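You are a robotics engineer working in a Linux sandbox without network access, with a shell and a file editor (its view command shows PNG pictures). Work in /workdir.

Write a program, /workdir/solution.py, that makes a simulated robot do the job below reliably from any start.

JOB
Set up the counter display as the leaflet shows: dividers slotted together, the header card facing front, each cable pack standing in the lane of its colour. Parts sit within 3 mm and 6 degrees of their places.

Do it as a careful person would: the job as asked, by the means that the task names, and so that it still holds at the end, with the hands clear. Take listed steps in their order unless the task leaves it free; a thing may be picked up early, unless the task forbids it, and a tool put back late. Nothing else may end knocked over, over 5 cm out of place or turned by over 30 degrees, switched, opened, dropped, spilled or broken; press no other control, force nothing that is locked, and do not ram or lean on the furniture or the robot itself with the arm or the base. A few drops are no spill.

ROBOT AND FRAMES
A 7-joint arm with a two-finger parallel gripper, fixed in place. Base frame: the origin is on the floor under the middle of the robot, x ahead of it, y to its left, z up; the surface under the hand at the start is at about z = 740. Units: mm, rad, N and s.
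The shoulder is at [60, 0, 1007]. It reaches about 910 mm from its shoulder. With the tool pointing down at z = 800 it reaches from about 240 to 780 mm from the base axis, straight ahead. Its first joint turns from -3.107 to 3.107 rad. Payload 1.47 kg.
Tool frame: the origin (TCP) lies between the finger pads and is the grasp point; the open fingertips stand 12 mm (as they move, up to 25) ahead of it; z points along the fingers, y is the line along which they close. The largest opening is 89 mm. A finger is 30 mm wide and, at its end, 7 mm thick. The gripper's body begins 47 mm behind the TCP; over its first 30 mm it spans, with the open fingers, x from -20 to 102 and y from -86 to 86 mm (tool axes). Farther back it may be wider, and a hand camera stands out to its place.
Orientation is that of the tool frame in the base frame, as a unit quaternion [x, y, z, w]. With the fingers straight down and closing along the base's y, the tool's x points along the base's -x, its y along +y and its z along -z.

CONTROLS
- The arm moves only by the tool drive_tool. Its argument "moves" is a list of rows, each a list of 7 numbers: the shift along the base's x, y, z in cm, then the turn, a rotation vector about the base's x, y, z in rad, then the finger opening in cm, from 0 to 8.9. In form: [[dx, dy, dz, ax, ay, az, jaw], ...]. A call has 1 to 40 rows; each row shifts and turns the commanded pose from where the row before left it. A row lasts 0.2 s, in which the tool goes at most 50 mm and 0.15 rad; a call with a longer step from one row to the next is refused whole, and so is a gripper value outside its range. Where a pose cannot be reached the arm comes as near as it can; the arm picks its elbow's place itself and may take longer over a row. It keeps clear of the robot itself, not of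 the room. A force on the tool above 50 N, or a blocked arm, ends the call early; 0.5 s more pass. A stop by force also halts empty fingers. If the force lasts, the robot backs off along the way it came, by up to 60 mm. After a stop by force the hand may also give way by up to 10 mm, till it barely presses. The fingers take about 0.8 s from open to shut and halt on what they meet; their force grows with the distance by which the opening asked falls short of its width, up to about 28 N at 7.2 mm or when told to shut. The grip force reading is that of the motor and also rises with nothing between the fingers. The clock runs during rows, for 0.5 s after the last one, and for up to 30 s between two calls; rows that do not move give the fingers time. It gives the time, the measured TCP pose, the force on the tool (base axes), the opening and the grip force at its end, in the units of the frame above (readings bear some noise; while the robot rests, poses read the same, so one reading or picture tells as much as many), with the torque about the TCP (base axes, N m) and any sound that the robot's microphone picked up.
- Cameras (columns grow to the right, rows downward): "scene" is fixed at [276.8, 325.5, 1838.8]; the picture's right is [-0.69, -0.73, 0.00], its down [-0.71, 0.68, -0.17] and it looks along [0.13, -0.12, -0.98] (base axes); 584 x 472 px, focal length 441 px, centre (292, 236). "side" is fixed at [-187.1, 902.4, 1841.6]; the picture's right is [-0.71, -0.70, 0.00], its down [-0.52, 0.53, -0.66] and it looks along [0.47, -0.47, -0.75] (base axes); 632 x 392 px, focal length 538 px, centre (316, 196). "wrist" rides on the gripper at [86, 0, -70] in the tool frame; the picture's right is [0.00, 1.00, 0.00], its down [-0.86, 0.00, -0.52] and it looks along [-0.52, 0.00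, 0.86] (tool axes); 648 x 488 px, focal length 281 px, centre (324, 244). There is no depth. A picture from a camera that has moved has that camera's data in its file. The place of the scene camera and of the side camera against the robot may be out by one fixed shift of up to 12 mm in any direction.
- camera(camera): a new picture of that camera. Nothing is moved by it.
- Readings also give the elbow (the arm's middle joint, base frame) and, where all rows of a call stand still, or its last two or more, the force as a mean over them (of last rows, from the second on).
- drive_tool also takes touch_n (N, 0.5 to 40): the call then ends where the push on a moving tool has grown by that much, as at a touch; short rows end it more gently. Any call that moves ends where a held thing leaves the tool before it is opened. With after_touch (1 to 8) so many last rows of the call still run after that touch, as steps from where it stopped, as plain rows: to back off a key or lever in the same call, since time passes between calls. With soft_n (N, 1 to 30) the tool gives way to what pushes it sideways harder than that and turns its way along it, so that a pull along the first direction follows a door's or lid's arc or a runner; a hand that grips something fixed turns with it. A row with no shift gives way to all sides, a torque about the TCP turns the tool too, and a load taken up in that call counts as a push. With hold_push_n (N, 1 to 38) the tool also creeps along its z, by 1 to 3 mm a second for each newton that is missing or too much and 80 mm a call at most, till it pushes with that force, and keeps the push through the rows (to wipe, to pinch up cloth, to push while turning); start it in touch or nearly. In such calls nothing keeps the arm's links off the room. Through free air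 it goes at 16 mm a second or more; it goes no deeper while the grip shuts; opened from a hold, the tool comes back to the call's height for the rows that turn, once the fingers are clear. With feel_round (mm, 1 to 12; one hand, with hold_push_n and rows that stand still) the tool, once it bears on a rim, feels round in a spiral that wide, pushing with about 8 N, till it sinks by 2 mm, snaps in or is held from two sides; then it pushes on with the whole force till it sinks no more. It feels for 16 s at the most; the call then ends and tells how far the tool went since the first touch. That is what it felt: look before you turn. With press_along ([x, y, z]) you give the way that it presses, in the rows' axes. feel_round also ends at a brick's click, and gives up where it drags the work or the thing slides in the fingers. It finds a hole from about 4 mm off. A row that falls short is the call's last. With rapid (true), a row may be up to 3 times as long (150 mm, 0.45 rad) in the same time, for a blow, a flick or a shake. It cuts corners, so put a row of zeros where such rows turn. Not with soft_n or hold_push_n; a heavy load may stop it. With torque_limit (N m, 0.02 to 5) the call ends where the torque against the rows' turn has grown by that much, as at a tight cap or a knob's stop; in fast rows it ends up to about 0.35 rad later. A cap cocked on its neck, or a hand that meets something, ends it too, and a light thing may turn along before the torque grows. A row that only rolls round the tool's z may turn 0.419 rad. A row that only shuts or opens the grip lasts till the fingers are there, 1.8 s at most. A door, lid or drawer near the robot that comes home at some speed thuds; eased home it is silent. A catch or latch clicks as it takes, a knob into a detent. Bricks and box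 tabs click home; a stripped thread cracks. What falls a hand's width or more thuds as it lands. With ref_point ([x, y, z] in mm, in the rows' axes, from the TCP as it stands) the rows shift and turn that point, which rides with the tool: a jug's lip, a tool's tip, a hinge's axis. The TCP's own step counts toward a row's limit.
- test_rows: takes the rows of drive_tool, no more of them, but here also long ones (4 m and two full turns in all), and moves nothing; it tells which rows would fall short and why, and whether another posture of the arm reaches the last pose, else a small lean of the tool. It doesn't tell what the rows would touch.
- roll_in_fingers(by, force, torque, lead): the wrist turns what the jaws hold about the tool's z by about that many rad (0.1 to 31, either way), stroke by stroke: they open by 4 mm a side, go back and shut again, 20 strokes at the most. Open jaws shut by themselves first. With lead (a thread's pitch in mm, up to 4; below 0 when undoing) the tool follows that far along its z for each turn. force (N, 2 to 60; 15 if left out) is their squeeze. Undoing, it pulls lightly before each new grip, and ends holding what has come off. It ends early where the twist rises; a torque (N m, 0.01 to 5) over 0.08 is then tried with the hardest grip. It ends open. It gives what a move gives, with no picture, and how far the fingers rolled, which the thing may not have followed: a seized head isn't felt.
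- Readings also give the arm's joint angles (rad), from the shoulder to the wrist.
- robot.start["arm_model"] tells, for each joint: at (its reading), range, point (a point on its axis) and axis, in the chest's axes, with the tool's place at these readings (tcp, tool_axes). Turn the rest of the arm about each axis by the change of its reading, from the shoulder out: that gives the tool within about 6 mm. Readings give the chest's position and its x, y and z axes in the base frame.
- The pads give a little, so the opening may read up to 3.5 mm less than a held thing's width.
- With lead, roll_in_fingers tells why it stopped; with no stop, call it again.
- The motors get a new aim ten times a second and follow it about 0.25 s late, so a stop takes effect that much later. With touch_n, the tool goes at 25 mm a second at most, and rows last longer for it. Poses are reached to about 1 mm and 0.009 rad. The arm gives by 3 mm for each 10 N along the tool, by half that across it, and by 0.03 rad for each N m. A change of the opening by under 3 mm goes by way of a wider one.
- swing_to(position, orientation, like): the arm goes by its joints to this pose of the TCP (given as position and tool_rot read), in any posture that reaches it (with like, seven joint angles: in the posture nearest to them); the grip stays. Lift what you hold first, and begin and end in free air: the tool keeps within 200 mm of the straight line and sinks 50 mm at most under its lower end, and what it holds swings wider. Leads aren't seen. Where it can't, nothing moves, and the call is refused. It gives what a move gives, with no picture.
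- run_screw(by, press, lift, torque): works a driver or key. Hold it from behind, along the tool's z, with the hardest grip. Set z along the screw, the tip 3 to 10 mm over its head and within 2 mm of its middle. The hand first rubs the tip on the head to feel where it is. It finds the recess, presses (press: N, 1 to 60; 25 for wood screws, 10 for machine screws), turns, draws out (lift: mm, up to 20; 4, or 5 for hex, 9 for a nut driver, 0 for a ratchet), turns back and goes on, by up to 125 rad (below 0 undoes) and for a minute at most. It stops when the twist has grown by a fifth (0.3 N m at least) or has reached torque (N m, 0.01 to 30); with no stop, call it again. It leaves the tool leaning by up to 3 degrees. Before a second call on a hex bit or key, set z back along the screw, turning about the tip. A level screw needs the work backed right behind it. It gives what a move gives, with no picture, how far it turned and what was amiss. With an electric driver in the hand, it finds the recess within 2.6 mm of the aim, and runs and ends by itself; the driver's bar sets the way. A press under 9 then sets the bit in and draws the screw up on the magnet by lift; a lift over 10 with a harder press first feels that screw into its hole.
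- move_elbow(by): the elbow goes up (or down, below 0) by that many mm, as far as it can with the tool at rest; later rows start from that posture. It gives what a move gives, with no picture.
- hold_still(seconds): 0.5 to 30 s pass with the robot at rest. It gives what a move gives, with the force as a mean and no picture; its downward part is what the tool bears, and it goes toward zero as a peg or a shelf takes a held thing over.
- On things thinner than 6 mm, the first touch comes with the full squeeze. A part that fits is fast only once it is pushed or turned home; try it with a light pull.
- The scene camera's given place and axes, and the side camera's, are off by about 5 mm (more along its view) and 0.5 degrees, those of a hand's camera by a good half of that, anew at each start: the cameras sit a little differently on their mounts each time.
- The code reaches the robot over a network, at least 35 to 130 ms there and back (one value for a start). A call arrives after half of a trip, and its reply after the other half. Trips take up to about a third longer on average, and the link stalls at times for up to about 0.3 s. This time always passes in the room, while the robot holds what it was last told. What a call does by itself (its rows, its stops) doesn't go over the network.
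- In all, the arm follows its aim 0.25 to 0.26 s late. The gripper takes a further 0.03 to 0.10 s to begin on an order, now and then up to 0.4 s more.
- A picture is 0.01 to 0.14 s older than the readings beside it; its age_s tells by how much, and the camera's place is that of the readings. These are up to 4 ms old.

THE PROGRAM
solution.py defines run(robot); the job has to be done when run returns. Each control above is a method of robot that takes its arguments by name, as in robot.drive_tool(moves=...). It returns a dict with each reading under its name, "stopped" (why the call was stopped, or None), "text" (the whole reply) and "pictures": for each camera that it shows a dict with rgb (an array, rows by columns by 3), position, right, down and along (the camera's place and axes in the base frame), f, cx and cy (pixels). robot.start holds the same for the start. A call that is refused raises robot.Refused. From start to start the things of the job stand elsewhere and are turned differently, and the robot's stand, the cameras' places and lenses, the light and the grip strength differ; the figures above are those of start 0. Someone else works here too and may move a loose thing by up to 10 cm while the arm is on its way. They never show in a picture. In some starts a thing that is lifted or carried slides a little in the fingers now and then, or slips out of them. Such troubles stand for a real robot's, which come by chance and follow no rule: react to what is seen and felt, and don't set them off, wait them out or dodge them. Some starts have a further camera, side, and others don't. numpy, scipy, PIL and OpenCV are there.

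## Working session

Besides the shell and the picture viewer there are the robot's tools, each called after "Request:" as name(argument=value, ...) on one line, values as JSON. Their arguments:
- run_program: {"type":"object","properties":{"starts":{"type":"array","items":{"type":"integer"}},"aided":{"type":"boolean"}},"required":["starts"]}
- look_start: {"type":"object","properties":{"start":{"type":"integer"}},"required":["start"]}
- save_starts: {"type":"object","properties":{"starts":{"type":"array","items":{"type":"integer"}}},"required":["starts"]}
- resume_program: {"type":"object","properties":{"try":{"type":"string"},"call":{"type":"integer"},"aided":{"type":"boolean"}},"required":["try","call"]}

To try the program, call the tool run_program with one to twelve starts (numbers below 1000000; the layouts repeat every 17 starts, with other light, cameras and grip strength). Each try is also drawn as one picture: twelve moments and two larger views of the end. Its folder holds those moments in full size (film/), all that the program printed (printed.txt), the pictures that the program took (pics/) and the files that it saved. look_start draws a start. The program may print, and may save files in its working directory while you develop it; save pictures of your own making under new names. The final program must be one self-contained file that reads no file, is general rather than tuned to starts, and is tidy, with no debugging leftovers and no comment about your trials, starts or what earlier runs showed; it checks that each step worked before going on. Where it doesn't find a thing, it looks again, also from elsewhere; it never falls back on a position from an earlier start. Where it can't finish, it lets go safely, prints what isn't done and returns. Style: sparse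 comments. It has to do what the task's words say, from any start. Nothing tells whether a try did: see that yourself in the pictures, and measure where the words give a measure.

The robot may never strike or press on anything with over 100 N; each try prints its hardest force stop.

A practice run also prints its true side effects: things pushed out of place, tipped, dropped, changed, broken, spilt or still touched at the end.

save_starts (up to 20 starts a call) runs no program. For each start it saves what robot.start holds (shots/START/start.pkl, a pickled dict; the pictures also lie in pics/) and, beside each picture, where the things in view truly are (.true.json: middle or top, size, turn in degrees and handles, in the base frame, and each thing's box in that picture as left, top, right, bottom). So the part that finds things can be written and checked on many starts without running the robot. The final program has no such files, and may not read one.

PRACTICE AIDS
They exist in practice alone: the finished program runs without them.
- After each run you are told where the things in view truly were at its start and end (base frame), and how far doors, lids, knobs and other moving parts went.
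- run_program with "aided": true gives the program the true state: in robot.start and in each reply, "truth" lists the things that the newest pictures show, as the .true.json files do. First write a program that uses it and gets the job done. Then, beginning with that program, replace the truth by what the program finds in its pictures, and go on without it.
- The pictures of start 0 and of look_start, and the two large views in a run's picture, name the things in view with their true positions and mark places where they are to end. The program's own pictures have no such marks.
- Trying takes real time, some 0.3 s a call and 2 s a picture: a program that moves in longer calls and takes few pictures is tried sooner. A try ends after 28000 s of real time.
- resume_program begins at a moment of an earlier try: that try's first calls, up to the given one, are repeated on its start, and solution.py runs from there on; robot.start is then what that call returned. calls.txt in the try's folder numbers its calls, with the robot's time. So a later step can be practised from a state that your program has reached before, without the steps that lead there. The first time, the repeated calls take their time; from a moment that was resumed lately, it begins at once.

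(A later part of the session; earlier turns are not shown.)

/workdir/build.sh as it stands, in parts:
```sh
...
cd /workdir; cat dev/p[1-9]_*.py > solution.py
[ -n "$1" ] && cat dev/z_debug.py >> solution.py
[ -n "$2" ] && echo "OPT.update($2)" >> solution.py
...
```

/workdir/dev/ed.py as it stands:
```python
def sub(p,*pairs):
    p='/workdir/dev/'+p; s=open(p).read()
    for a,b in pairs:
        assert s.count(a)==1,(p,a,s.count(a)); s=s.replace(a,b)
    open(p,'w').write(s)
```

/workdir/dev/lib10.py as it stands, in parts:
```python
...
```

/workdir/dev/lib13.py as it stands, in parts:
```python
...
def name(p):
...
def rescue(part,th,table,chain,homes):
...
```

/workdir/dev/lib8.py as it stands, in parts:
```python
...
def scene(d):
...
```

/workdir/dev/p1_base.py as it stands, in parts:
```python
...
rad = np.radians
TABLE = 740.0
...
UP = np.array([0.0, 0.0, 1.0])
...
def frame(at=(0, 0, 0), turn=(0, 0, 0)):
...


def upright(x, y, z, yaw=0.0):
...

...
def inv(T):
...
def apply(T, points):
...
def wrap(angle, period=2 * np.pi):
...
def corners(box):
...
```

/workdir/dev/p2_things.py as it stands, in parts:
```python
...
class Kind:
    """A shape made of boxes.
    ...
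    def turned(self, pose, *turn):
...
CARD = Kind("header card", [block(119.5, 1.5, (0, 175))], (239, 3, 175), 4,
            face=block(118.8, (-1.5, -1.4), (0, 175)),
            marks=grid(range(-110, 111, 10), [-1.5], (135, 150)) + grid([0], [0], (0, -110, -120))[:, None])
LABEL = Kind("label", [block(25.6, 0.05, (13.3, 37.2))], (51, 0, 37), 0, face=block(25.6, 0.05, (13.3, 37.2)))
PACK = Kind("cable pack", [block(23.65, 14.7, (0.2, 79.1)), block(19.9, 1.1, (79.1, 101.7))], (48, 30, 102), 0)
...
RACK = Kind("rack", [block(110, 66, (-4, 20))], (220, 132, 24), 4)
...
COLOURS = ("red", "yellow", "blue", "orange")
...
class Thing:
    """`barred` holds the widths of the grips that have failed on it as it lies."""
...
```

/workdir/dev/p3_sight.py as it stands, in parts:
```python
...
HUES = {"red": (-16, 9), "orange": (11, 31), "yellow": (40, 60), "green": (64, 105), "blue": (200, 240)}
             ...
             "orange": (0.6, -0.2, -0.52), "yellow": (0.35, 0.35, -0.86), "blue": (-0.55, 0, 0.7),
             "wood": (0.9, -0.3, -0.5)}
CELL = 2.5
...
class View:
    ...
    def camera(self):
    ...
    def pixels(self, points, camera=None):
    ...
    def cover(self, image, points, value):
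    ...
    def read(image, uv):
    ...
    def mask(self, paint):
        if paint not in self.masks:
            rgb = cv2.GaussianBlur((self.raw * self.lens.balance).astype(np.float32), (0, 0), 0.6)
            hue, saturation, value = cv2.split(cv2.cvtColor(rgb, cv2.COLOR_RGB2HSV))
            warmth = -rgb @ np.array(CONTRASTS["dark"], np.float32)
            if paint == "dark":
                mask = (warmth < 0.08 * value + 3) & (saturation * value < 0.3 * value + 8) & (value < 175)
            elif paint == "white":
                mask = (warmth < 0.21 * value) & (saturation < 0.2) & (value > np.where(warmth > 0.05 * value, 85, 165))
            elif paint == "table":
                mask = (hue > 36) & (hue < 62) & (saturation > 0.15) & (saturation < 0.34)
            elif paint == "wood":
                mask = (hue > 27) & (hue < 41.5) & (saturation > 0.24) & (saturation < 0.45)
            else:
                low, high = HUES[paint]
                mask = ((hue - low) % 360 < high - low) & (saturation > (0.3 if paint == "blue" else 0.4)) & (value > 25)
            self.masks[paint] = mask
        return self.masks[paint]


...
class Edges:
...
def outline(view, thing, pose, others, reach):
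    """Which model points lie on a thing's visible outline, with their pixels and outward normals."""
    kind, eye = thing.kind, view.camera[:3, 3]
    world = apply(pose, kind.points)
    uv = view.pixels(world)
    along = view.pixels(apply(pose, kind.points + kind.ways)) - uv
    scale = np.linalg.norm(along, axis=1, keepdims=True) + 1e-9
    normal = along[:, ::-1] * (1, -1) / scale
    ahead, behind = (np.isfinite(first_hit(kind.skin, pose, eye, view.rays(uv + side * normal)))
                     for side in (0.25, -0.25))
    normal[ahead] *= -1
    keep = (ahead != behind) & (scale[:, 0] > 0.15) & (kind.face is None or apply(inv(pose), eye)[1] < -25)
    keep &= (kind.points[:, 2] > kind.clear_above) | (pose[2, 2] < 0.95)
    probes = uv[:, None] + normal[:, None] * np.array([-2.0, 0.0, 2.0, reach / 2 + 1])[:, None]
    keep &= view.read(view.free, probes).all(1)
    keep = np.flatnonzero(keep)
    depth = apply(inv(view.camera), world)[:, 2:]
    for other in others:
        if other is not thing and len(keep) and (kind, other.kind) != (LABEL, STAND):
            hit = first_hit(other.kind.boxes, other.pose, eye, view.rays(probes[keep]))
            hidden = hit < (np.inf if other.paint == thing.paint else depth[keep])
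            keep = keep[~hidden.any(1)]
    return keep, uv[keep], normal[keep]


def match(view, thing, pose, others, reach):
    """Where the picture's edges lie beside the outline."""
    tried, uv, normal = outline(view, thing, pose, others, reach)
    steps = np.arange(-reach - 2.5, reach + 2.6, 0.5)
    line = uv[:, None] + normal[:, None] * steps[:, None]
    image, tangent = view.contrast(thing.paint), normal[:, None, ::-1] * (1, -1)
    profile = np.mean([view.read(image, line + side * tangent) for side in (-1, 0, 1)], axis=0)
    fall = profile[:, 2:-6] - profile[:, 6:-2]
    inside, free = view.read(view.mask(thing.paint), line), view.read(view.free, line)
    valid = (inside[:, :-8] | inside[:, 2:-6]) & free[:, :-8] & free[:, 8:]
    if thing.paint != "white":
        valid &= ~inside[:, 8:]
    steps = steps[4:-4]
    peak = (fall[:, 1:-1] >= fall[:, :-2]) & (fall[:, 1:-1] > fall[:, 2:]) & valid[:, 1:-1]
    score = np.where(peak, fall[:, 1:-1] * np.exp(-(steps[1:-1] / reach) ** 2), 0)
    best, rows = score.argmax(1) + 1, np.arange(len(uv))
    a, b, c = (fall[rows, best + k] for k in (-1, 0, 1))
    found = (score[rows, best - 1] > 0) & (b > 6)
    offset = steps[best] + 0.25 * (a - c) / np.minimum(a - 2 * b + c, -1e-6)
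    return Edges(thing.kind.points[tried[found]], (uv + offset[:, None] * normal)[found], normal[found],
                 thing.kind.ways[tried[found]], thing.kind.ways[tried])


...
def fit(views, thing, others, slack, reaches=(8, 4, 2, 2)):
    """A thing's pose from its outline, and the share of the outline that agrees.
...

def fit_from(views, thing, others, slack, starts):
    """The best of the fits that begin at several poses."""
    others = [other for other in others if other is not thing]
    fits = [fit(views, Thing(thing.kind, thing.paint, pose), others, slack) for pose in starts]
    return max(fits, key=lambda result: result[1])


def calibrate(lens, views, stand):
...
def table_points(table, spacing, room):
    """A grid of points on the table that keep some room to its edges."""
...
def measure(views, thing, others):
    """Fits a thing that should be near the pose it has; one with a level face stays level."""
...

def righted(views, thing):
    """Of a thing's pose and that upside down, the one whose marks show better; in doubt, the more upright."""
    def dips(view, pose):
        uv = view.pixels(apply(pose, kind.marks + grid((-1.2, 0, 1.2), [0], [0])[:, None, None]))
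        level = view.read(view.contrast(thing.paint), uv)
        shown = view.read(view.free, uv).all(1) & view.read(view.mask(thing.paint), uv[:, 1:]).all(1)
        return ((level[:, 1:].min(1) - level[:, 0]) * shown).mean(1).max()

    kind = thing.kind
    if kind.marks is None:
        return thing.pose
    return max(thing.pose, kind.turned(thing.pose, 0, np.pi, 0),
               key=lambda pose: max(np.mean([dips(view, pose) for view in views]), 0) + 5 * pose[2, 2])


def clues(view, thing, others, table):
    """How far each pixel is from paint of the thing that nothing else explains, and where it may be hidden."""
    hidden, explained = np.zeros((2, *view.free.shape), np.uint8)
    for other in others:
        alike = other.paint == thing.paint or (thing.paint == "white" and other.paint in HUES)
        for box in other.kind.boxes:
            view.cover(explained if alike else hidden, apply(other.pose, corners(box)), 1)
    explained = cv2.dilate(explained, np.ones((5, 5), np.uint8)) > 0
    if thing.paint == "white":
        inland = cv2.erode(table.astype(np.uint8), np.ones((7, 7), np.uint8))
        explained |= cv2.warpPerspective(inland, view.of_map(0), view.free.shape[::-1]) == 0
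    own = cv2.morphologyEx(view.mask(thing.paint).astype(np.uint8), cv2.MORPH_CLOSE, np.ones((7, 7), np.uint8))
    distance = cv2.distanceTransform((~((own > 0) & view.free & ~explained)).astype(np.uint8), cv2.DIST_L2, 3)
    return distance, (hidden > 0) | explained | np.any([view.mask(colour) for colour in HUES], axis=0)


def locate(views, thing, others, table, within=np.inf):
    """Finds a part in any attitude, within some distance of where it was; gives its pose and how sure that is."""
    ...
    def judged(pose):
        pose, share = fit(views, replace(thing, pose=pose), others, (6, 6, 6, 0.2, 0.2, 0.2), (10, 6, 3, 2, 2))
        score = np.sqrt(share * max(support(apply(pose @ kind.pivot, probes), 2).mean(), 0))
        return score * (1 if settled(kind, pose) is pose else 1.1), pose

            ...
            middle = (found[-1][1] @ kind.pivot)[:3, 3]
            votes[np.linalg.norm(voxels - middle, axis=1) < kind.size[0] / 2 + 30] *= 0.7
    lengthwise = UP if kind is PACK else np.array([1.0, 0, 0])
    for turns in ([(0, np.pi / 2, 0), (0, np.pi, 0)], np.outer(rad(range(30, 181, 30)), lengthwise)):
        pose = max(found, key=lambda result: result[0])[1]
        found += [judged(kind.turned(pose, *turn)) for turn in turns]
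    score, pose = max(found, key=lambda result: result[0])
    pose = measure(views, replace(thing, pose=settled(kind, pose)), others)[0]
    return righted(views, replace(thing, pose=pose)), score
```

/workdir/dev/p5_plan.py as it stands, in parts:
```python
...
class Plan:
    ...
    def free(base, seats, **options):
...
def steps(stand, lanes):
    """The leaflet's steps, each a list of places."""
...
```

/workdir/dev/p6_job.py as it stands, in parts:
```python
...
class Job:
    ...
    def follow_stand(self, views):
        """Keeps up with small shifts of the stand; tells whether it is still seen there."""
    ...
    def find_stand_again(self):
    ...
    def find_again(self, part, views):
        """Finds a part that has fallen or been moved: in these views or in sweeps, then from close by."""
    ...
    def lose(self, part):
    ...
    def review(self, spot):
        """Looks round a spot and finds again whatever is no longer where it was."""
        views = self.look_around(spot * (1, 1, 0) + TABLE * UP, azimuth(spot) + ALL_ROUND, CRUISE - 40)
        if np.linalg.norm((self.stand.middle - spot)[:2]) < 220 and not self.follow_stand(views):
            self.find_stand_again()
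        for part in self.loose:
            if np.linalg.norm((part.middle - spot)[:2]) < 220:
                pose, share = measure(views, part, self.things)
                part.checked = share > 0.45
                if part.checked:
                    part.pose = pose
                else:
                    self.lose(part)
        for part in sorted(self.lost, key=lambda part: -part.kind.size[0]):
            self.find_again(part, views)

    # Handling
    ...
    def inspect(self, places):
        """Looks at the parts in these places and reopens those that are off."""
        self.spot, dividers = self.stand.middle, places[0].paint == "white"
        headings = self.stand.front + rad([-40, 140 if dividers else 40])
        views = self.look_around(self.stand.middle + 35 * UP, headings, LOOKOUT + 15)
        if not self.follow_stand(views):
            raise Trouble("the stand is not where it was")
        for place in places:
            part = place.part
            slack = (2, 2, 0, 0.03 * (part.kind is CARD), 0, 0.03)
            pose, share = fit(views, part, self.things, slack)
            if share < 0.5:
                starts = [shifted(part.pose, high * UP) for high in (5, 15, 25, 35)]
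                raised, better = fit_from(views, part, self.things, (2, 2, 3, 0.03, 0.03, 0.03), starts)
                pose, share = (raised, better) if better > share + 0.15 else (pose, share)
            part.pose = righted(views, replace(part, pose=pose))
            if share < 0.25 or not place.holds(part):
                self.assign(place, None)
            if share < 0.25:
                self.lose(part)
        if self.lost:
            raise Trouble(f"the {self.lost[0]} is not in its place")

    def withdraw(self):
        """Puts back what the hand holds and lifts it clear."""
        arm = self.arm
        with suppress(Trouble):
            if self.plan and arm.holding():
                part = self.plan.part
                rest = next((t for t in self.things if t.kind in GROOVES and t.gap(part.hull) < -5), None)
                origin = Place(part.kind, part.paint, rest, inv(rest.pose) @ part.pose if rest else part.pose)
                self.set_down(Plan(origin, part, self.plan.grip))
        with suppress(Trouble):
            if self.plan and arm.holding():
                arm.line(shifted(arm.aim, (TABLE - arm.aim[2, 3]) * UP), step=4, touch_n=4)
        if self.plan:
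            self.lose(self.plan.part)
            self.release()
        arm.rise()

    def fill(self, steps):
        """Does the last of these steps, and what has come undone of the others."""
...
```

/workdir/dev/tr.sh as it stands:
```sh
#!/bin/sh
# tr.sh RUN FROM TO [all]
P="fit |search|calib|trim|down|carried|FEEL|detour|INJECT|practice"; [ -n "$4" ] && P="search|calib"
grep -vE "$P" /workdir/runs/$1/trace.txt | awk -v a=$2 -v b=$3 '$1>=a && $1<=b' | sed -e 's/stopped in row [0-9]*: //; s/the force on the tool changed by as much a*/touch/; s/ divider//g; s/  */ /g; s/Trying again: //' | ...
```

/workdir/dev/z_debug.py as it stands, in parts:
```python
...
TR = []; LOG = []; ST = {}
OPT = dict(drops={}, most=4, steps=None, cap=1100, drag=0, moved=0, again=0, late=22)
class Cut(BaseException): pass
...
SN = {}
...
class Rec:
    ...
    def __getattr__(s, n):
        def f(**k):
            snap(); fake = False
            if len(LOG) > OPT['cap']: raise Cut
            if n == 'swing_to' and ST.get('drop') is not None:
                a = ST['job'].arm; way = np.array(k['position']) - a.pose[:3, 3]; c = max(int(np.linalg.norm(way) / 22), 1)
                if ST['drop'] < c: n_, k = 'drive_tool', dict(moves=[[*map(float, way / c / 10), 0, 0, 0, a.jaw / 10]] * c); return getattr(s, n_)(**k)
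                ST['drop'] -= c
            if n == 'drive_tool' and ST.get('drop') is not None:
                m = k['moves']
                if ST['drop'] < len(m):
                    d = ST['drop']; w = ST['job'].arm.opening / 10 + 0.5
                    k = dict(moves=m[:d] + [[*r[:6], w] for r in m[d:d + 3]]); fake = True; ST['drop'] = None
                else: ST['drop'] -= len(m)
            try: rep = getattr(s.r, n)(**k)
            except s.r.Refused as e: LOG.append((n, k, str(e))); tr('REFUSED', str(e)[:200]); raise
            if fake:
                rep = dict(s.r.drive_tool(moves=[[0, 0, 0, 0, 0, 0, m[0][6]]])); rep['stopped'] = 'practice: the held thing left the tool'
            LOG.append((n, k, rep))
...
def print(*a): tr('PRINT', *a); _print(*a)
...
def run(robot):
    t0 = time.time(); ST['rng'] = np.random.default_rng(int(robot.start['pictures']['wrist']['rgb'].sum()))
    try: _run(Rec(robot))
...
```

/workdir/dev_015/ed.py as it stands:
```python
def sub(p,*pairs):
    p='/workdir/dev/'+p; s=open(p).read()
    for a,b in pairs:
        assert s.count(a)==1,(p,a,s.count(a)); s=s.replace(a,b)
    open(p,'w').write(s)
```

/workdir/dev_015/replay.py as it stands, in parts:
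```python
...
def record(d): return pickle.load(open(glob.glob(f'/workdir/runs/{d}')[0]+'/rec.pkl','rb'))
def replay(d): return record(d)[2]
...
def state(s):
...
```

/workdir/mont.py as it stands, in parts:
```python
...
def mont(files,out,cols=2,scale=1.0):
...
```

```bash
cd /workdir; for r in 102 104 106 108 109 110 112 113; do echo == $r; dev/tr.sh 018_start$r 40 140 | grep -E "LOCATE|seated" | head -5; done; cat > /tmp/v.py <<'E'
exec(open('/workdir/dev/replay.py').read())
ims=[]
for r in (102,108,109,110,112,113):
    d=f'018_start{r}'; st,LOG,SN=record(d); c0=[i+1 for i,(n,k,rep) in enumerate(LOG) if isinstance(rep,dict) and 'left the tool' in (rep.get('stopped') or '')][0]
    ks=[k for k in sorted(SN) if k>c0][:4]
    for c in ks[::2] if r!=0 else ks:
        v,th=state(SN[c]); q=[t for t in SN[c]['truth'] if t['name']=='header card']
        if q: print(r,c,q[0]['centre'],q[0].get('tilt'))
        ims.append(cv2.resize((255*np.clip(v.raw*v.lens.balance/255,0,1)**.8).astype(np.uint8),None,fx=.75,fy=.75,interpolation=cv2.INTER_AREA))
mont(ims,'/tmp/a.png',4,1)
E
python /tmp/v.py
```

```text
== 102
56 seated [276.6 17.9 66.4 0.5 -0. -5.3] w 0.00
74 LOCATE header card 4 0.00 [578.5 -0.4 831.3] up [ 0. 2. 100.] TRUE [ 0.5 0.4 -0.3] 1
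89 LOCATE header card 11 0.04 [803.7 335.4 889.6] up [-64. 42. 65.] TRUE [-224.7 -335.4 -58.6] 1
103 LOCATE header card 18 0.22 [578.9 0.1 831. ] up [ -0. 2. 100.] TRUE [ 0.1 -0.1 0. ] 1
118 LOCATE header card 4 0.00 [578.1 -0.5 831.4] up [ 0. 2. 100.] TRUE [ 0.9 0.5 -0.4] 1
== 104
57 seated [289.6 127.9 116.1 0.8 -0.1 6.8] w 0.00
74 LOCATE header card 4 0.04 [580.5 -44.6 831.2] up [ -0. 1. 100.] TRUE [-0.5 -0.4 -0.2] 0
89 LOCATE header card 11 0.00 [580.2 -44.8 831.4] up [ -0. 0. 100.] TRUE [-0.2 -0.2 -0.4] 0
103 LOCATE header card 18 0.29 [929. 215.9 886.8] up [-84. 24. 48.] TRUE [-349. -260.9 -55.8] 0
111 LOCATE header card 4 0.20 [924.3 222.7 879.3] up [-89. -13. 44.] TRUE [-344.3 -267.7 -48.3] 0
== 106
61 seated [ 12.1 14.4 128.9 3.1 -5.7 53.1] w 0.00
78 LOCATE header card 4 0.78 [380.9 407.9 820.9] up [-27. -80. 54.] TRUE [-0.9 0.1 -0.9] 57
94 LOCATE header card 4 0.80 [381. 408. 820.6] up [-28. -80. 54.] TRUE [-1. -0. -0.6] 57
94 LOCATE red cable pack 4 0.44 [425.4 341.4 790.8] up [ 0. 0. 100.] TRUE [-0.4 0.6 0.2] 0
110 LOCATE red cable pack 4 0.63 [425.4 341.5 790.7] up [ 0. 0. 100.] TRUE [-0.4 0.5 0.3] 0
== 108
59 seated [ 0.2 0.8 126.6 0.4 0.2 -9. ] w 0.00
76 LOCATE header card 4 0.00 [622.1 408.9 831.5] up [ -0. -0. 100.] TRUE [-246.1 112.1 -32.5] 97
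92 LOCATE header card 11 0.04 [365.4 805.8 858.2] up [-57. 70. 43.] TRUE [ 10.6 -284.8 -59.2] 97
106 LOCATE header card 18 0.03 [377.1 798.5 863.9] up [ 51. -69. 51.] TRUE [ -1.1 -277.5 -64.9] 97
120 LOCATE header card 25 0.11 [360.4 805.8 885.7] up [ 70. -62. 35.] TRUE [ 15.6 -284.8 -86.7] 97
== 109
59 seated [156.1 0.3 76.5 0.5 -0.3 -16.7] w 0.20
77 LOCATE header card 4 0.00 [ 578.8 -150.3 831.5] up [ 0. 0. 100.] TRUE [ -7.8 178.3 -29.5] 70
92 LOCATE header card 11 0.19 [937.6 86.1 899.6] up [-78. 21. 59.] TRUE [-366.6 -58.1 -97.6] 70
106 LOCATE header card 18 0.00 [ 578.8 -150.3 831.5] up [ 0. 0. 100.] TRUE [ -7.8 178.3 -29.5] 70
120 LOCATE header card 25 0.14 [953.1 73.6 881.9] up [-70. 60. 39.] TRUE [-382.1 -45.6 -79.9] 70
== 110
59 seated [-160.5 103.3 136.4 0.5 0.5 101.5] w 0.10
76 LOCATE header card 4 0.00 [ 579.1 -149.9 831.5] up [ -0. 0. 100.] TRUE [-66.1 86.9 -14.5] 29
91 LOCATE header card 11 0.14 [845.2 109.9 856.4] up [-34. 37. 87.] TRUE [-332.2 -172.9 -39.4] 29
105 LOCATE header card 18 0.12 [881.4 133. 876. ] up [-81. 36. 46.] TRUE [-368.4 -196. -59. ] 29
119 LOCATE header card 25 0.06 [710.5 225.3 885.8] up [87. -1. 49.] TRUE [-197.5 -288.3 -68.8] 29
== 112
81 seated [-188.3 169. 71.2 0.4 0.5 100.3] w 0.00
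99 LOCATE header card 4 0.17 [556.9 442.8 878. ] up [50. 20. 84.] TRUE [ 95.1 -73.8 -115. ] 104
115 LOCATE header card 11 0.85 [651.8 369.5 762.9] up [ -0. -97. -24.] TRUE [ 0.2 -0.5 0.1] 104
130 LOCATE header card 4 0.84 [651.7 369.5 762.5] up [ -0. -97. -24.] TRUE [ 0.3 -0.5 0.5] 104
== 113
59 seated [ 2.1 1.4 126.9 0.6 -1. 14.2] w 0.00
76 LOCATE header card 4 0.00 [679.4 0.1 831.5] up [ 0. 0. 100.] TRUE [-70.4 200.9 -23.5] 39
92 LOCATE header card 11 0.00 [679.4 0.1 831.5] up [ 0. 0. 100.] TRUE [-70.4 200.9 -23.5] 39
106 LOCATE header card 18 0.07 [860.7 313. 873.8] up [-60. -63. 48.] TRUE [-251.7 -112. -65.8] 39
120 LOCATE header card 25 0.02 [855.4 308. 887.7] up [44. 40. 80.] TRUE [-246.4 -107. -79.7] 39
102 62 [579.0, 0.0, 831.0] 1
102 70 [579.0, 0.0, 831.0] 1
108 64 [376.0, 521.0, 799.0] 97
108 72 [376.0, 521.0, 799.0] 97
109 65 [571.0, 28.0, 802.0] 70
109 73 [571.0, 28.0, 802.0] 70
110 64 [513.0, -63.0, 817.0] 29
110 72 [513.0, -63.0, 817.0] 29
112 87 [652.0, 369.0, 763.0] 104
112 95 [652.0, 369.0, 763.0] 104
113 64 [609.0, 201.0, 808.0] 39
113 72 [609.0, 201.0, 808.0] 39
```

View /tmp/a.png

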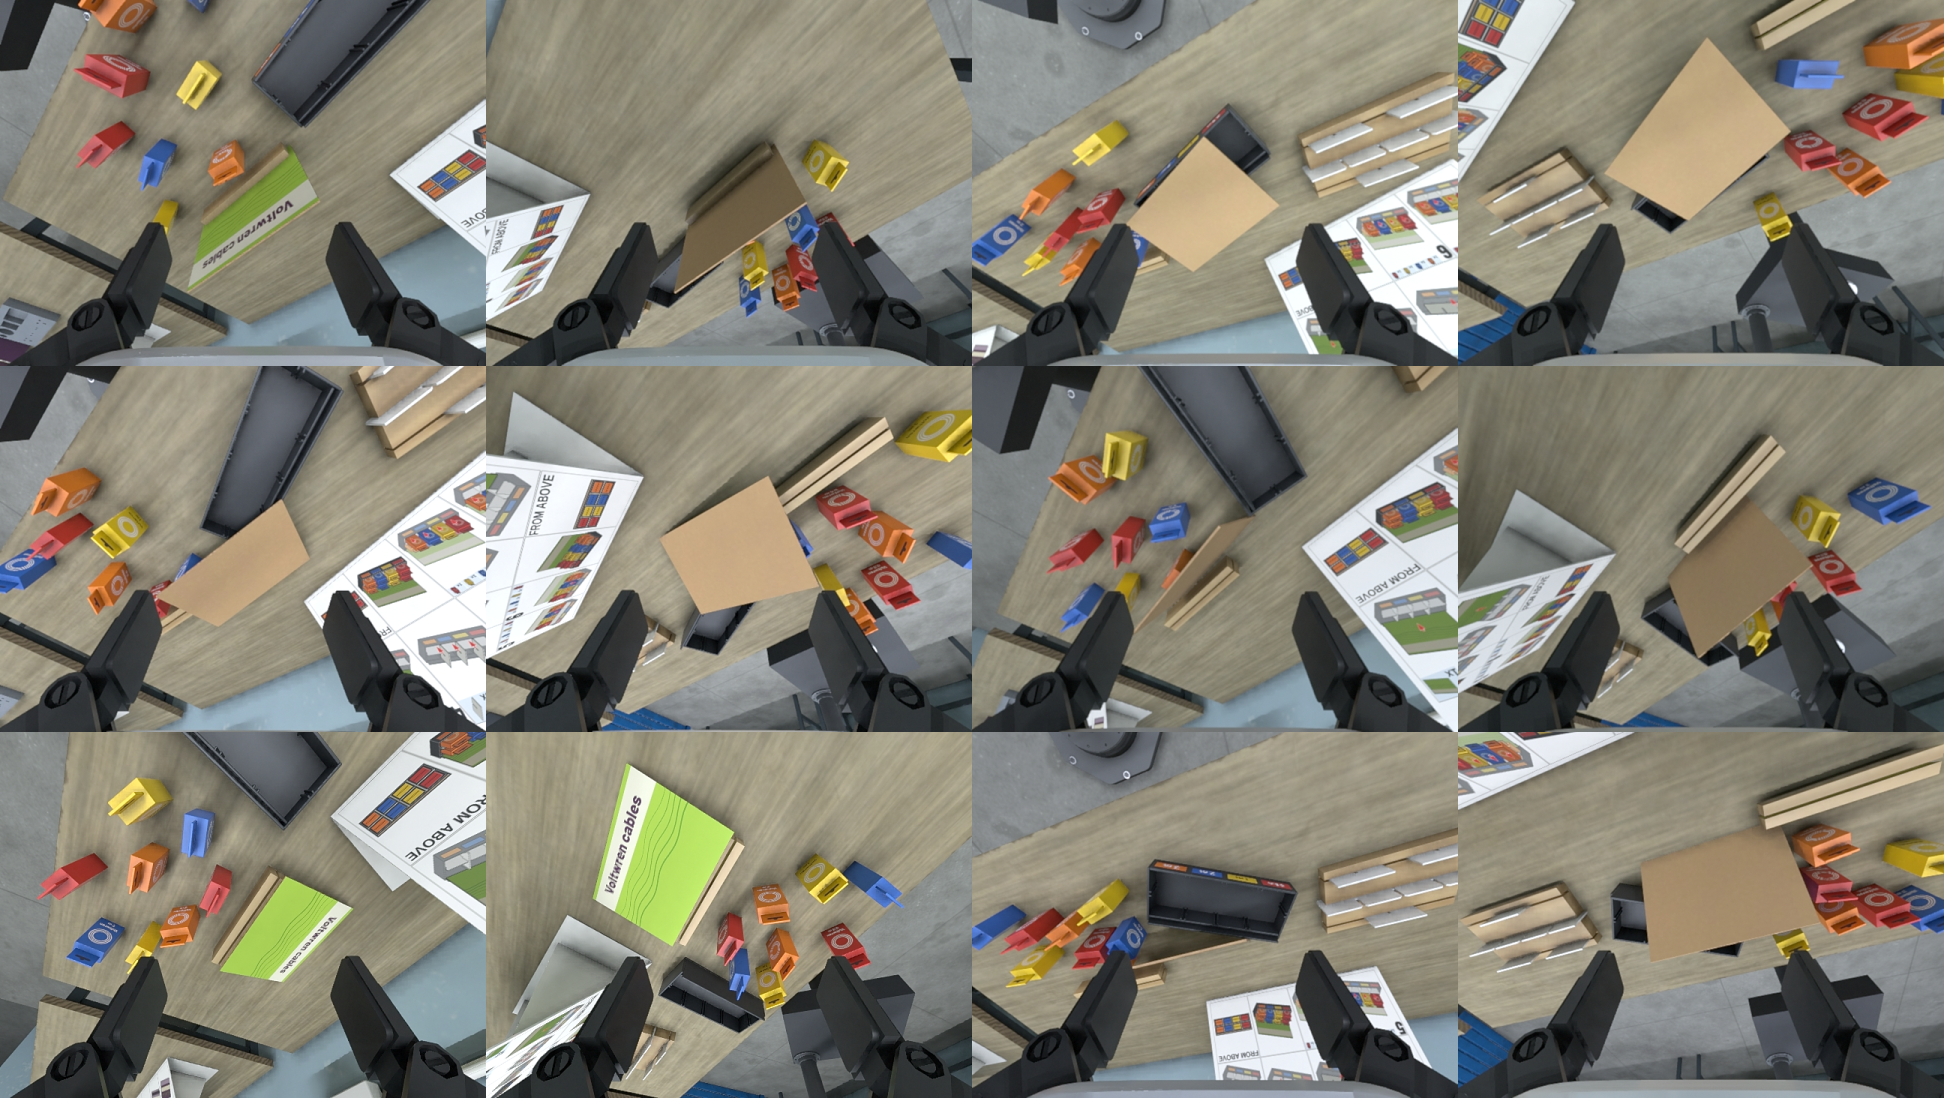

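```bash
cd /workdir && python - <<'E'
exec(open('dev/ed.py').read())
sub('z_debug.py',("if len(LOG) > OPT['cap']: raise Cut","if len(LOG) > OPT['cap'] or time.time() - ST['t0'] > OPT['wall']: raise Cut"),("late=22)","late=22, wall=1800)"),("t0 = time.time(); ST['rng']","ST['t0'] = t0 = time.time(); ST['rng']"))
E
grep -h " time " runs/018*/trace.txt runs/017*/trace.txt | tr '\n' ';'; ls -la --time-style=full-iso runs/018*/trace.txt | cut -c30-; cat > /tmp/v.py <<'E'
exec(open('/workdir/dev/replay.py').read())
os.makedirs('/tmp/cards',exist_ok=True)
for r in (102,104,106,108,109,110,112,113):
    d=f'018_start{r}'; st,LOG,SN=record(d); c0=[i+1 for i,(n,k,rep) in enumerate(LOG) if isinstance(rep,dict) and 'left the tool' in (rep.get('stopped') or '')][0]
    ks=[k for k in sorted(SN) if k>c0][:(4 if r==106 else 11)]
    before=SN[max(k for k in SN if k<c0)]
    pickle.dump(([SN[k] for k in ks],before,LOG[c0-1][2]['position'],LOG[c0-1][2]['tool_rot']),open(f'/tmp/cards/{r}.pkl','wb'))
    q=[t for t in SN[ks[1]]['truth'] if t['name']=='header card']; print(r,q[0] if r==108 else '')
E
python /tmp/v.py
```

```text
451 time 3152.53 444.65;451 time 3298.71 493.77;190 time 853.90 116.10;451 time 2903.15 372.62;451 time 2882.99 381.82;451 time 3048.63 413.21;451 time 3526.71 548.28;451 time 2946.76 389.09;317 time 1041.00 105.90;481 time 1303.55 140.49;357 time 1101.20 125.06;345 time 1029.91 105.94;321 time 1012.01 114.12;413 time 1215.15 153.62;518 time 1414.44 150.77;326 time 1358.48 309.78;357 time 1094.03 122.38;355 time 1087.31 123.22;280 time 864.68 87.78;224 time 834.68 130.21; 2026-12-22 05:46:27.058522424 +0000 runs/018_start102/trace.txt
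 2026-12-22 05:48:51.157294560 +0000 runs/018_start104/trace.txt
 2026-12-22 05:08:07.434722917 +0000 runs/018_start106/trace.txt
 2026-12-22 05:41:55.490030918 +0000 runs/018_start108/trace.txt
 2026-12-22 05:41:36.313364813 +0000 runs/018_start109/trace.txt
 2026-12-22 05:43:59.029439101 +0000 runs/018_start110/trace.txt
 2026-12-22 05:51:57.007801028 +0000 runs/018_start112/trace.txt
 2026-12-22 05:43:03.159677338 +0000 runs/018_start113/trace.txt
102 
104 
106 
108 {'name': 'header card', 'centre': [376.0, 521.0, 799.0], 'size': [239.0, 3.0, 175.0], 'yaw': -24.0, 'tilt': 97, 'foot_top_z': [786.0, 813.0]}
109 
110 
112 
113 
```

```bash
cd /workdir && du -sh runs/018*/rec.pkl | tr '\n' ' '; df -h /workdir | tail -1; free -g | head -2; cat > /tmp/v.py <<'E'
exec(open('/workdir/dev/replay.py').read())
def hsv(v,p):
    uv=v.pixels(np.array(p,float)).round().astype(int)
    if not (5<uv[0]<640 and 5<uv[1]<480 and v.free[uv[1],uv[0]]): return None
    rgb=(v.raw*v.lens.balance)[uv[1]-2:uv[1]+3,uv[0]-2:uv[0]+3].mean((0,1)).astype(np.float32); h=cv2.cvtColor(rgb[None,None],cv2.COLOR_RGB2HSV)[0,0]
    return f'{h[0]:.0f}/{h[1]:.2f}/{h[2]:.0f}'
for r in (102,104,106,108,109,110,112,113):
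    S,before,*_=pickle.load(open(f'/tmp/cards/{r}.pkl','rb')); out=[];o2=[]
    for s in S[:7]:
        v,th=state(s); q=[t for t in s['truth'] if t['name']=='header card']
        if q: out.append(hsv(v,q[0]['centre']))
        rack=[t for t in th if t.kind is RACK][0]; o2.append(hsv(v,apply(rack.pose,(95,25,20))))
    print(r,[o for o in out if o],'rack',[o for o in o2 if o][:2])
E
python /tmp/v.py
```

```text
159M	runs/018_start102/rec.pkl 177M	runs/018_start104/rec.pkl 43M	runs/018_start106/rec.pkl 171M	runs/018_start108/rec.pkl 177M	runs/018_start109/rec.pkl 171M	runs/018_start110/rec.pkl 92M	runs/018_start112/rec.pkl 168M	runs/018_start113/rec.pkl /dev/vda        252G   11G   71G  14% /
               total        used        free      shared  buff/cache   available
Mem:               3           0           2           0           1           3
102 ['79/0.70/127', '37/0.43/92', '36/0.43/86', '80/0.70/136', '42/0.33/155', '39/0.42/78'] rack []
104 ['74/0.72/115', '36/0.46/88', '36/0.45/88', '73/0.72/123', '56/0.30/143', '36/0.43/91'] rack ['39/0.31/182']
106 ['83/0.62/198', '84/0.56/191', '82/0.64/196', '82/0.65/195'] rack ['37/0.28/168', '37/0.32/168']
108 ['35/0.38/200', '36/0.39/175', '36/0.38/191', '36/0.38/176'] rack ['38/0.34/167', '39/0.30/166']
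109 ['32/0.40/174', '32/0.40/169', '32/0.40/188', '31/0.40/166', '32/0.40/173', '32/0.40/173'] rack []
110 ['34/0.37/110', '34/0.41/127', '34/0.41/114', '33/0.34/158', '34/0.39/122', '34/0.41/122', '34/0.42/104'] rack ['37/0.32/169']
112 ['83/0.67/189', '84/0.65/177', '83/0.66/205', '82/0.66/206'] rack ['38/0.30/196']
113 ['32/0.33/154', '33/0.41/128', '33/0.41/146', '33/0.41/134', '33/0.42/136'] rack ['36/0.30/176', '35/0.33/153']
```

```bash
cd /workdir && python - <<'E'
exec(open('dev/ed.py').read())
sub('p2_things.py',('''LABEL = Kind(''','''CARD_BACK = Kind("back of the card", CARD.boxes, CARD.size, 4, clear_above=60)
LABEL = Kind('''))
sub('p3_sight.py',('''"wood": (0.9, -0.3, -0.5)}''','''"wood": (0.9, -0.3, -0.5), "brown": (0.8, 0.4, -1.49)}'''),
('''            else:
                low, high = HUES[paint]''','''            elif paint == "brown":
                mask = (hue > 27) & (hue < 42) & (saturation > 0.34) & (saturation < 0.52)
            else:
                low, high = HUES[paint]'''),
('''    tried, uv, normal = outline(view, thing, pose, others, reach)
''','''    others = [other for other in others if other is not thing]
    if thing.kind is CARD and apply(inv(pose), view.camera[:3, 3])[1] > 25:
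        thing = Thing(CARD_BACK, "brown", pose)
    tried, uv, normal = outline(view, thing, pose, others, reach)
'''),
("if other is not thing and len(keep) and","if len(keep) and"),
('''def fit_from(views, thing, others, slack, starts):''','''def fit_from(views, thing, others, slack, starts, **options):'''),
("others, slack) for pose in starts]","others, slack, **options) for pose in starts]"),
('''def righted(views, thing):
    """Of a thing's pose and that upside down, the one whose marks show better; in doubt, the more upright."""
''','''def righted(views, thing, pose):
    """Of a new pose and that upside down, the one whose marks show better; in doubt, the likelier after a fall."""
'''),
('''    kind = thing.kind
    if kind.marks is None:
        return thing.pose
    return max(thing.pose, kind.turned(thing.pose, 0, np.pi, 0),
               key=lambda pose: max(np.mean([dips(view, pose) for view in views]), 0) + 5 * pose[2, 2])
''','''    def merit(pose):
        lengthwise = pose[:3, 0] @ thing.pose[:3, 0] if kind is CARD else 0
        return max(np.mean([dips(view, pose) for view in views]), 0) + 5 * (pose[2, 2] + lengthwise)

    kind = thing.kind
    return pose if kind.marks is None else max(pose, kind.turned(pose, 0, np.pi, 0), key=merit)
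'''),
('''    for other in others:
        alike = other.paint == thing.paint or (thing.paint == "white" and other.paint in HUES)
        for box in other.kind.boxes:
            view.cover(explained if alike else hidden, apply(other.pose, corners(box)), 1)
''','''    alike = {"white": ("white", *HUES), "green": ("white", "wood", "orange", "yellow")}.get(thing.paint, [thing.paint])
    for other in others:
        for box in other.kind.boxes:
            view.cover(explained if other.paint in alike else hidden, apply(other.pose, corners(box)), 1)
'''),
('''    if thing.paint == "white":
        inland''','''    if thing.kind is not PACK:
        inland'''),
('''    own = cv2.morphologyEx(view.mask(thing.paint).astype(np.uint8), cv2.MORPH_CLOSE, np.ones((7, 7), np.uint8))
''','''    own = view.mask(thing.paint) | (thing.kind is CARD and view.mask("brown"))
    own = cv2.morphologyEx(own.astype(np.uint8), cv2.MORPH_CLOSE, np.ones((7, 7), np.uint8))
'''),
('''        pose, share = fit(views, replace(thing, pose=pose), others, (6, 6, 6, 0.2, 0.2, 0.2), (10, 6, 3, 2, 2))
''','''        sides = [pose, kind.turned(pose, 0, 0, np.pi)] if kind is CARD else [pose]
        pose, share = fit_from(views, thing, others, (6, 6, 6, 0.2, 0.2, 0.2), sides, reaches=(10, 6, 3, 2, 2))
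'''),
("return righted(views, replace(thing, pose=pose)), score","return righted(views, thing, pose), score"))
sub('p6_job.py',("righted(views, replace(part, pose=pose))","righted(views, part, pose)"),
('''        if np.linalg.norm((self.stand.middle - spot)[:2]) < 220 and not self.follow_stand(views):
            self.find_stand_again()
        for part in self.loose:
            if np.linalg.norm((part.middle - spot)[:2]) < 220:
                pose, share = measure(views, part, self.things)
                part.checked = share > 0.45
                if part.checked:
                    part.pose = pose
                else:
                    self.lose(part)
        for part in sorted(self.lost, key=lambda part: -part.kind.size[0]):
            self.find_again(part, views)
''','''        near = [thing for thing in (self.stand, *self.loose) if np.linalg.norm((thing.middle - spot)[:2]) < 220]
        doubt = self.stand in near and not self.follow_stand(views)
        for part in list(self.lost):
            self.find_again(part, views)
        if doubt and not self.follow_stand(views):
            self.find_stand_again()
        for part in self.loose:
            if part in near:
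                pose, share = measure(views, part, self.things)
                part.checked = share > 0.45
                if part.checked:
                    part.pose = pose
                else:
                    self.lose(part)
                    self.find_again(part, views)
'''),
('''        if self.plan:
            self.lose(self.plan.part)
''','''        if self.plan:
            part, held = self.plan.part, arm.pose @ self.hold
            if held[:3, 0] @ part.pose[:3, 0] < 0.8:
                part.pose = held
            self.lose(part)
'''))
E
cat > dev/t16.py <<'E'
"""card locate + rescue on the drops of batch 018"""
exec(open('/workdir/dev/lib13.py').read())
for r in sys.argv[2:]:
    S,before,p,q=pickle.load(open(f'/tmp/cards/{r}.pkl','rb')); _,table,chain=scene(f'018_start{r}')
    V=[state(s)[0] for s in S[:4]]; th=state(S[0])[1]; b=state(before)[1]; card=[t for t in b if t.kind is CARD][0]
    held=[T for k,pt,T,h in before['things'] if h]
    t0=time.time(); pose,score=locate(V,card,th,table); t1=time.time()-t0; card.pose=pose
    tr=[t for s in S[:4] for t in s['truth'] if t['name']=='header card'][0]
    print(r,round(score,2),f'{t1:.0f}s',(tr['centre']-card.middle).round(1),tr['tilt'],round(np.degrees(np.arccos(pose[2,2]))),tr['yaw'],round(np.degrees(np.arctan2(pose[1,0],pose[0,0]))),round(measure(V,card,th)[1],2),end=' ')
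    th.append(card); pickle.dump([(t.kind.name,t.paint,t.pose) for t in th],open(f'/tmp/cards/th{r}.pkl','wb'))
    print(rescue(card,th,table,chain,steps(th[0],COLOURS)[2]) if sys.argv[1]=='r' else '',flush=True)
E
python dev/t16.py r 102 104 106 108 > /tmp/o1 2>&1 & python dev/t16.py r 109 110 112 113 > /tmp/o2 2>&1; wait; cat /tmp/o1 /tmp/o2
```

```text
102 0.68 23s [0.2 0.3 2. ] 1 0 -90.0 -90 0.84 OK  [w3 stan z 10>10] 1s
104 0.62 24s [-0.7 -0.3  1.2] 0 0 -90.0 -90 0.81 OK  [w3 stan z 10>10] 1s
106 0.23 20s [ 18.3  -5.5 -24.1] 57 77 -144.0 101 0.16 OK  [w3 stan z 64>15] 1s
108 0.66 22s [-1.  -0.3  0.2] 97 97 -24.0 -24 0.57 FAIL  2s
109 0.21 23s [ 17.7 -17.9 -28.5] 70 91 -96.0 -168 0.08 OK  [w3 stan z 62>40] 0s
110 0.65 20s [ 0.  -0.1  1.1] 29 28 -86.0 -86 0.66 OK  [w3 stan z 30>10] 1s
112 0.7 23s [ 0.4 -0.7 -0. ] 104 104 -44.0 -44 0.89 FAIL [DRAG tab y 0>14][DRAG tab y 20>20][DRAG tab y 20>20][DRAG tab y 20>20][DRAG tab y 20>20] 128s
113 0.72 18s [-0.2 -0.1  0.8] 39 39 -90.0 -91 0.71 OK  [w3 stan z 40>10] 1s
```

```bash
cd /workdir && cat > /tmp/v.py <<'E'
exec(open('/workdir/dev/lib13.py').read())
ims=[]
for r in (106,109):
    S,before,p,q=pickle.load(open(f'/tmp/cards/{r}.pkl','rb')); _,table,chain=scene(f'018_start{r}')
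    th=state(S[0])[1]; card=[t for t in state(before)[1] if t.kind is CARD][0]
    for s in S[:4]:
        v=state(s)[0]; d,h=clues(v,card,th,table); im=(v.raw*.6).astype(np.uint8); im[h]=im[h]//2+np.uint8([0,0,90]); im[d==0]=im[d==0]//2+np.uint8([120,120,0]); ims.append(cv2.resize(im,None,fx=.7,fy=.7,interpolation=cv2.INTER_AREA))
mont(ims,'/tmp/a.png',4,1)
E
python /tmp/v.py; cat dev/t10.py; wc -l dev/lib10.py
```

```text
exec(open('/workdir/dev/lib10.py').read())
if __name__=='__main__':
  for cs in CASES[int(sys.argv[1])::2]:
    V,t,th,g=case(*cs); t0=time.time(); p,s=locate(V,t,th,g); f=replace(t,pose=p)
    print(cs[:2],str(f),(f.middle-cs[4]).round(1),p[2,:3],round(s,2),round(time.time()-t0),flush=True)
11 dev/lib10.py
```

View /tmp/a.png

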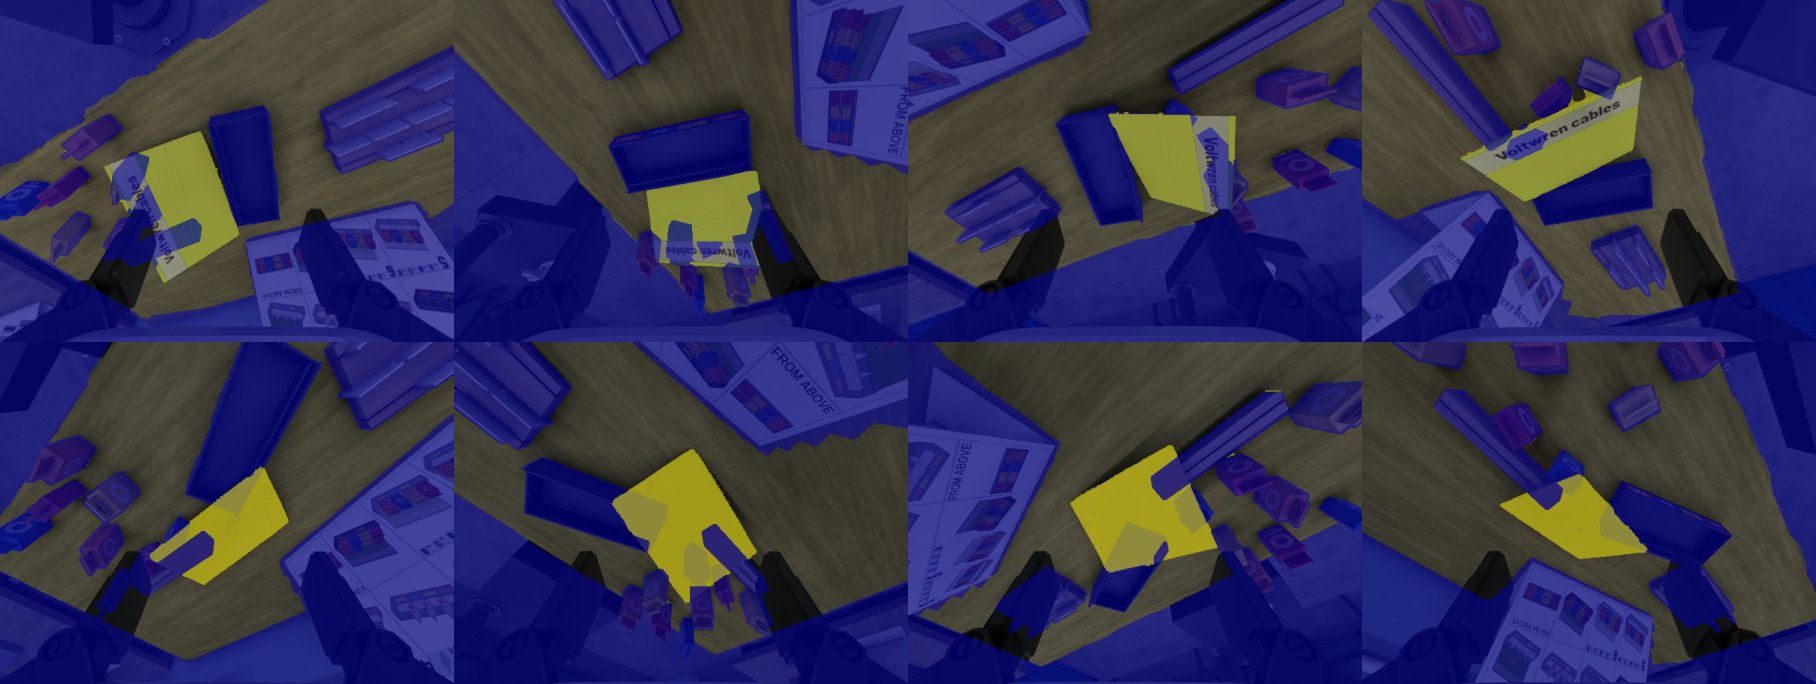

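```bash
cd /workdir && python - <<'E'
exec(open('dev/ed.py').read())
sub('p3_sight.py',('''(thing.kind is CARD and view.mask("brown"))''','''(thing.kind is CARD and view.mask("brown") | view.mask("white"))'''))
E
cat > /tmp/x.py <<'E'
exec(open('/workdir/dev/lib13.py').read())
kind=CARD
def trial(V,card,th,table,tn,rn,signed,seed,N=300,keep=25,its=16):
    chance=np.random.default_rng(seed); seen=card.seen
    probes = kind.points[chance.choice(len(kind.points), 60, replace=False)] - kind.pivot[:3, 3]
    if signed: probes=np.vstack([probes,probes[:30]*1.2])
    w=np.r_[np.ones(60)/60,-signed*np.ones(len(probes)-60)/30]
    def support(points, blur):
        total = count = 0
        for view, distance, hidden in seen:
            uv = np.clip(view.pixels(points), 0, np.array(hidden.shape[::-1]) - 1).round().astype(int)
            at = uv[..., 1], uv[..., 0]
            total = total + view.free[at] * np.maximum(1 - distance[at] / blur, hidden[at] - 1.0)
            count = count + view.free[at]
        return total / np.maximum(count, 2.5)
    def anneal(middles):
        turns = Rotation.from_quat(chance.normal(size=(len(middles), 4)))
        for spread in np.geomspace(1, 0.05, its):
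            points = middles[:, None] + probes @ turns.as_matrix().transpose(0, 2, 1)
            lift = np.maximum(TABLE - points[:,:60, 2].min(1), 0)[:, None] * UP
            best = np.resize(np.argsort(-support(points + lift[:, None], 1.5 + 10 * spread)@w)[:keep], N)
            noise = spread * chance.normal(size=(2, N, 3)) * chance.random((N, 1))
            noise[:, :keep] = 0
            middles = (middles + lift)[best] + tn * noise[0]
            turns = Rotation.from_rotvec(rn * noise[1]) * turns[best]
        return frame(middles[0], turns[0].as_rotvec()) @ inv(kind.pivot)
    if not hasattr(card,'vox'):
        ground = table_points(table, 3, 0); voxels = (ground[:, None] + np.arange(2, 130, 9)[:, None] * UP).reshape(-1, 3); votes=support(voxels,4); card.vox=voxels[votes>=.6*votes.max()]
    return anneal(card.vox[chance.choice(len(card.vox),2500)])
C=[]
for r in (102,104,106,108,109,110,112,113):
    S,before,p,q=pickle.load(open(f'/tmp/cards/{r}.pkl','rb')); _,table,chain=scene(f'018_start{r}')
    V=[state(s)[0] for s in S[:4]]; th=state(S[0])[1]; card=[t for t in state(before)[1] if t.kind is CARD][0]
    card.seen=[(v,*clues(v,card,th,table)) for v in V]; tr=[t for s in S[:4] for t in s['truth'] if t['name']=='header card'][0]; C.append((V,card,th,table,tr))
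for opt in eval(sys.argv[1]):
    out=[];t0=time.time()
    for V,card,th,table,tr in C:
        ok=0
        for seed in range(4):
            T=trial(V,card,th,table,*opt[:3],seed,*opt[3:]); m=(T@kind.pivot)[:3,3]
            ok+=np.linalg.norm(m-tr['centre'])<10 and abs(wrap(np.arctan2(T[1,0],T[0,0])-rad(tr['yaw']),np.pi))<.15
        out.append(int(ok))
    print(opt,out,round((time.time()-t0)/32,2),flush=True)
E
python /tmp/x.py "[(12,.08,0),(25,.2,0),(25,.4,0),(25,.2,.5)]" > /tmp/o1 & python /tmp/x.py "[(25,.4,.5),(25,.4,.3),(12,.4,.5),(25,.4,.5,300,25,26)]" > /tmp/o2; wait; cat /tmp/o1 /tmp/o2
```

```text
(12, 0.08, 0) [0, 1, 0, 0, 1, 0, 0, 1] 0.39
(25, 0.2, 0) [0, 0, 1, 0, 2, 0, 1, 0] 0.28
(25, 0.4, 0) [0, 0, 2, 0, 3, 0, 1, 0] 0.25
(25, 0.2, 0.5) [2, 3, 4, 2, 4, 2, 4, 3] 0.4
(25, 0.4, 0.5) [2, 2, 4, 3, 4, 1, 3, 1] 0.48
(25, 0.4, 0.3) [3, 3, 4, 2, 4, 1, 4, 2] 0.39
(12, 0.4, 0.5) [1, 2, 4, 4, 4, 1, 1, 1] 0.38
(25, 0.4, 0.5, 300, 25, 26) [3, 3, 4, 4, 4, 2, 4, 2] 0.49
```

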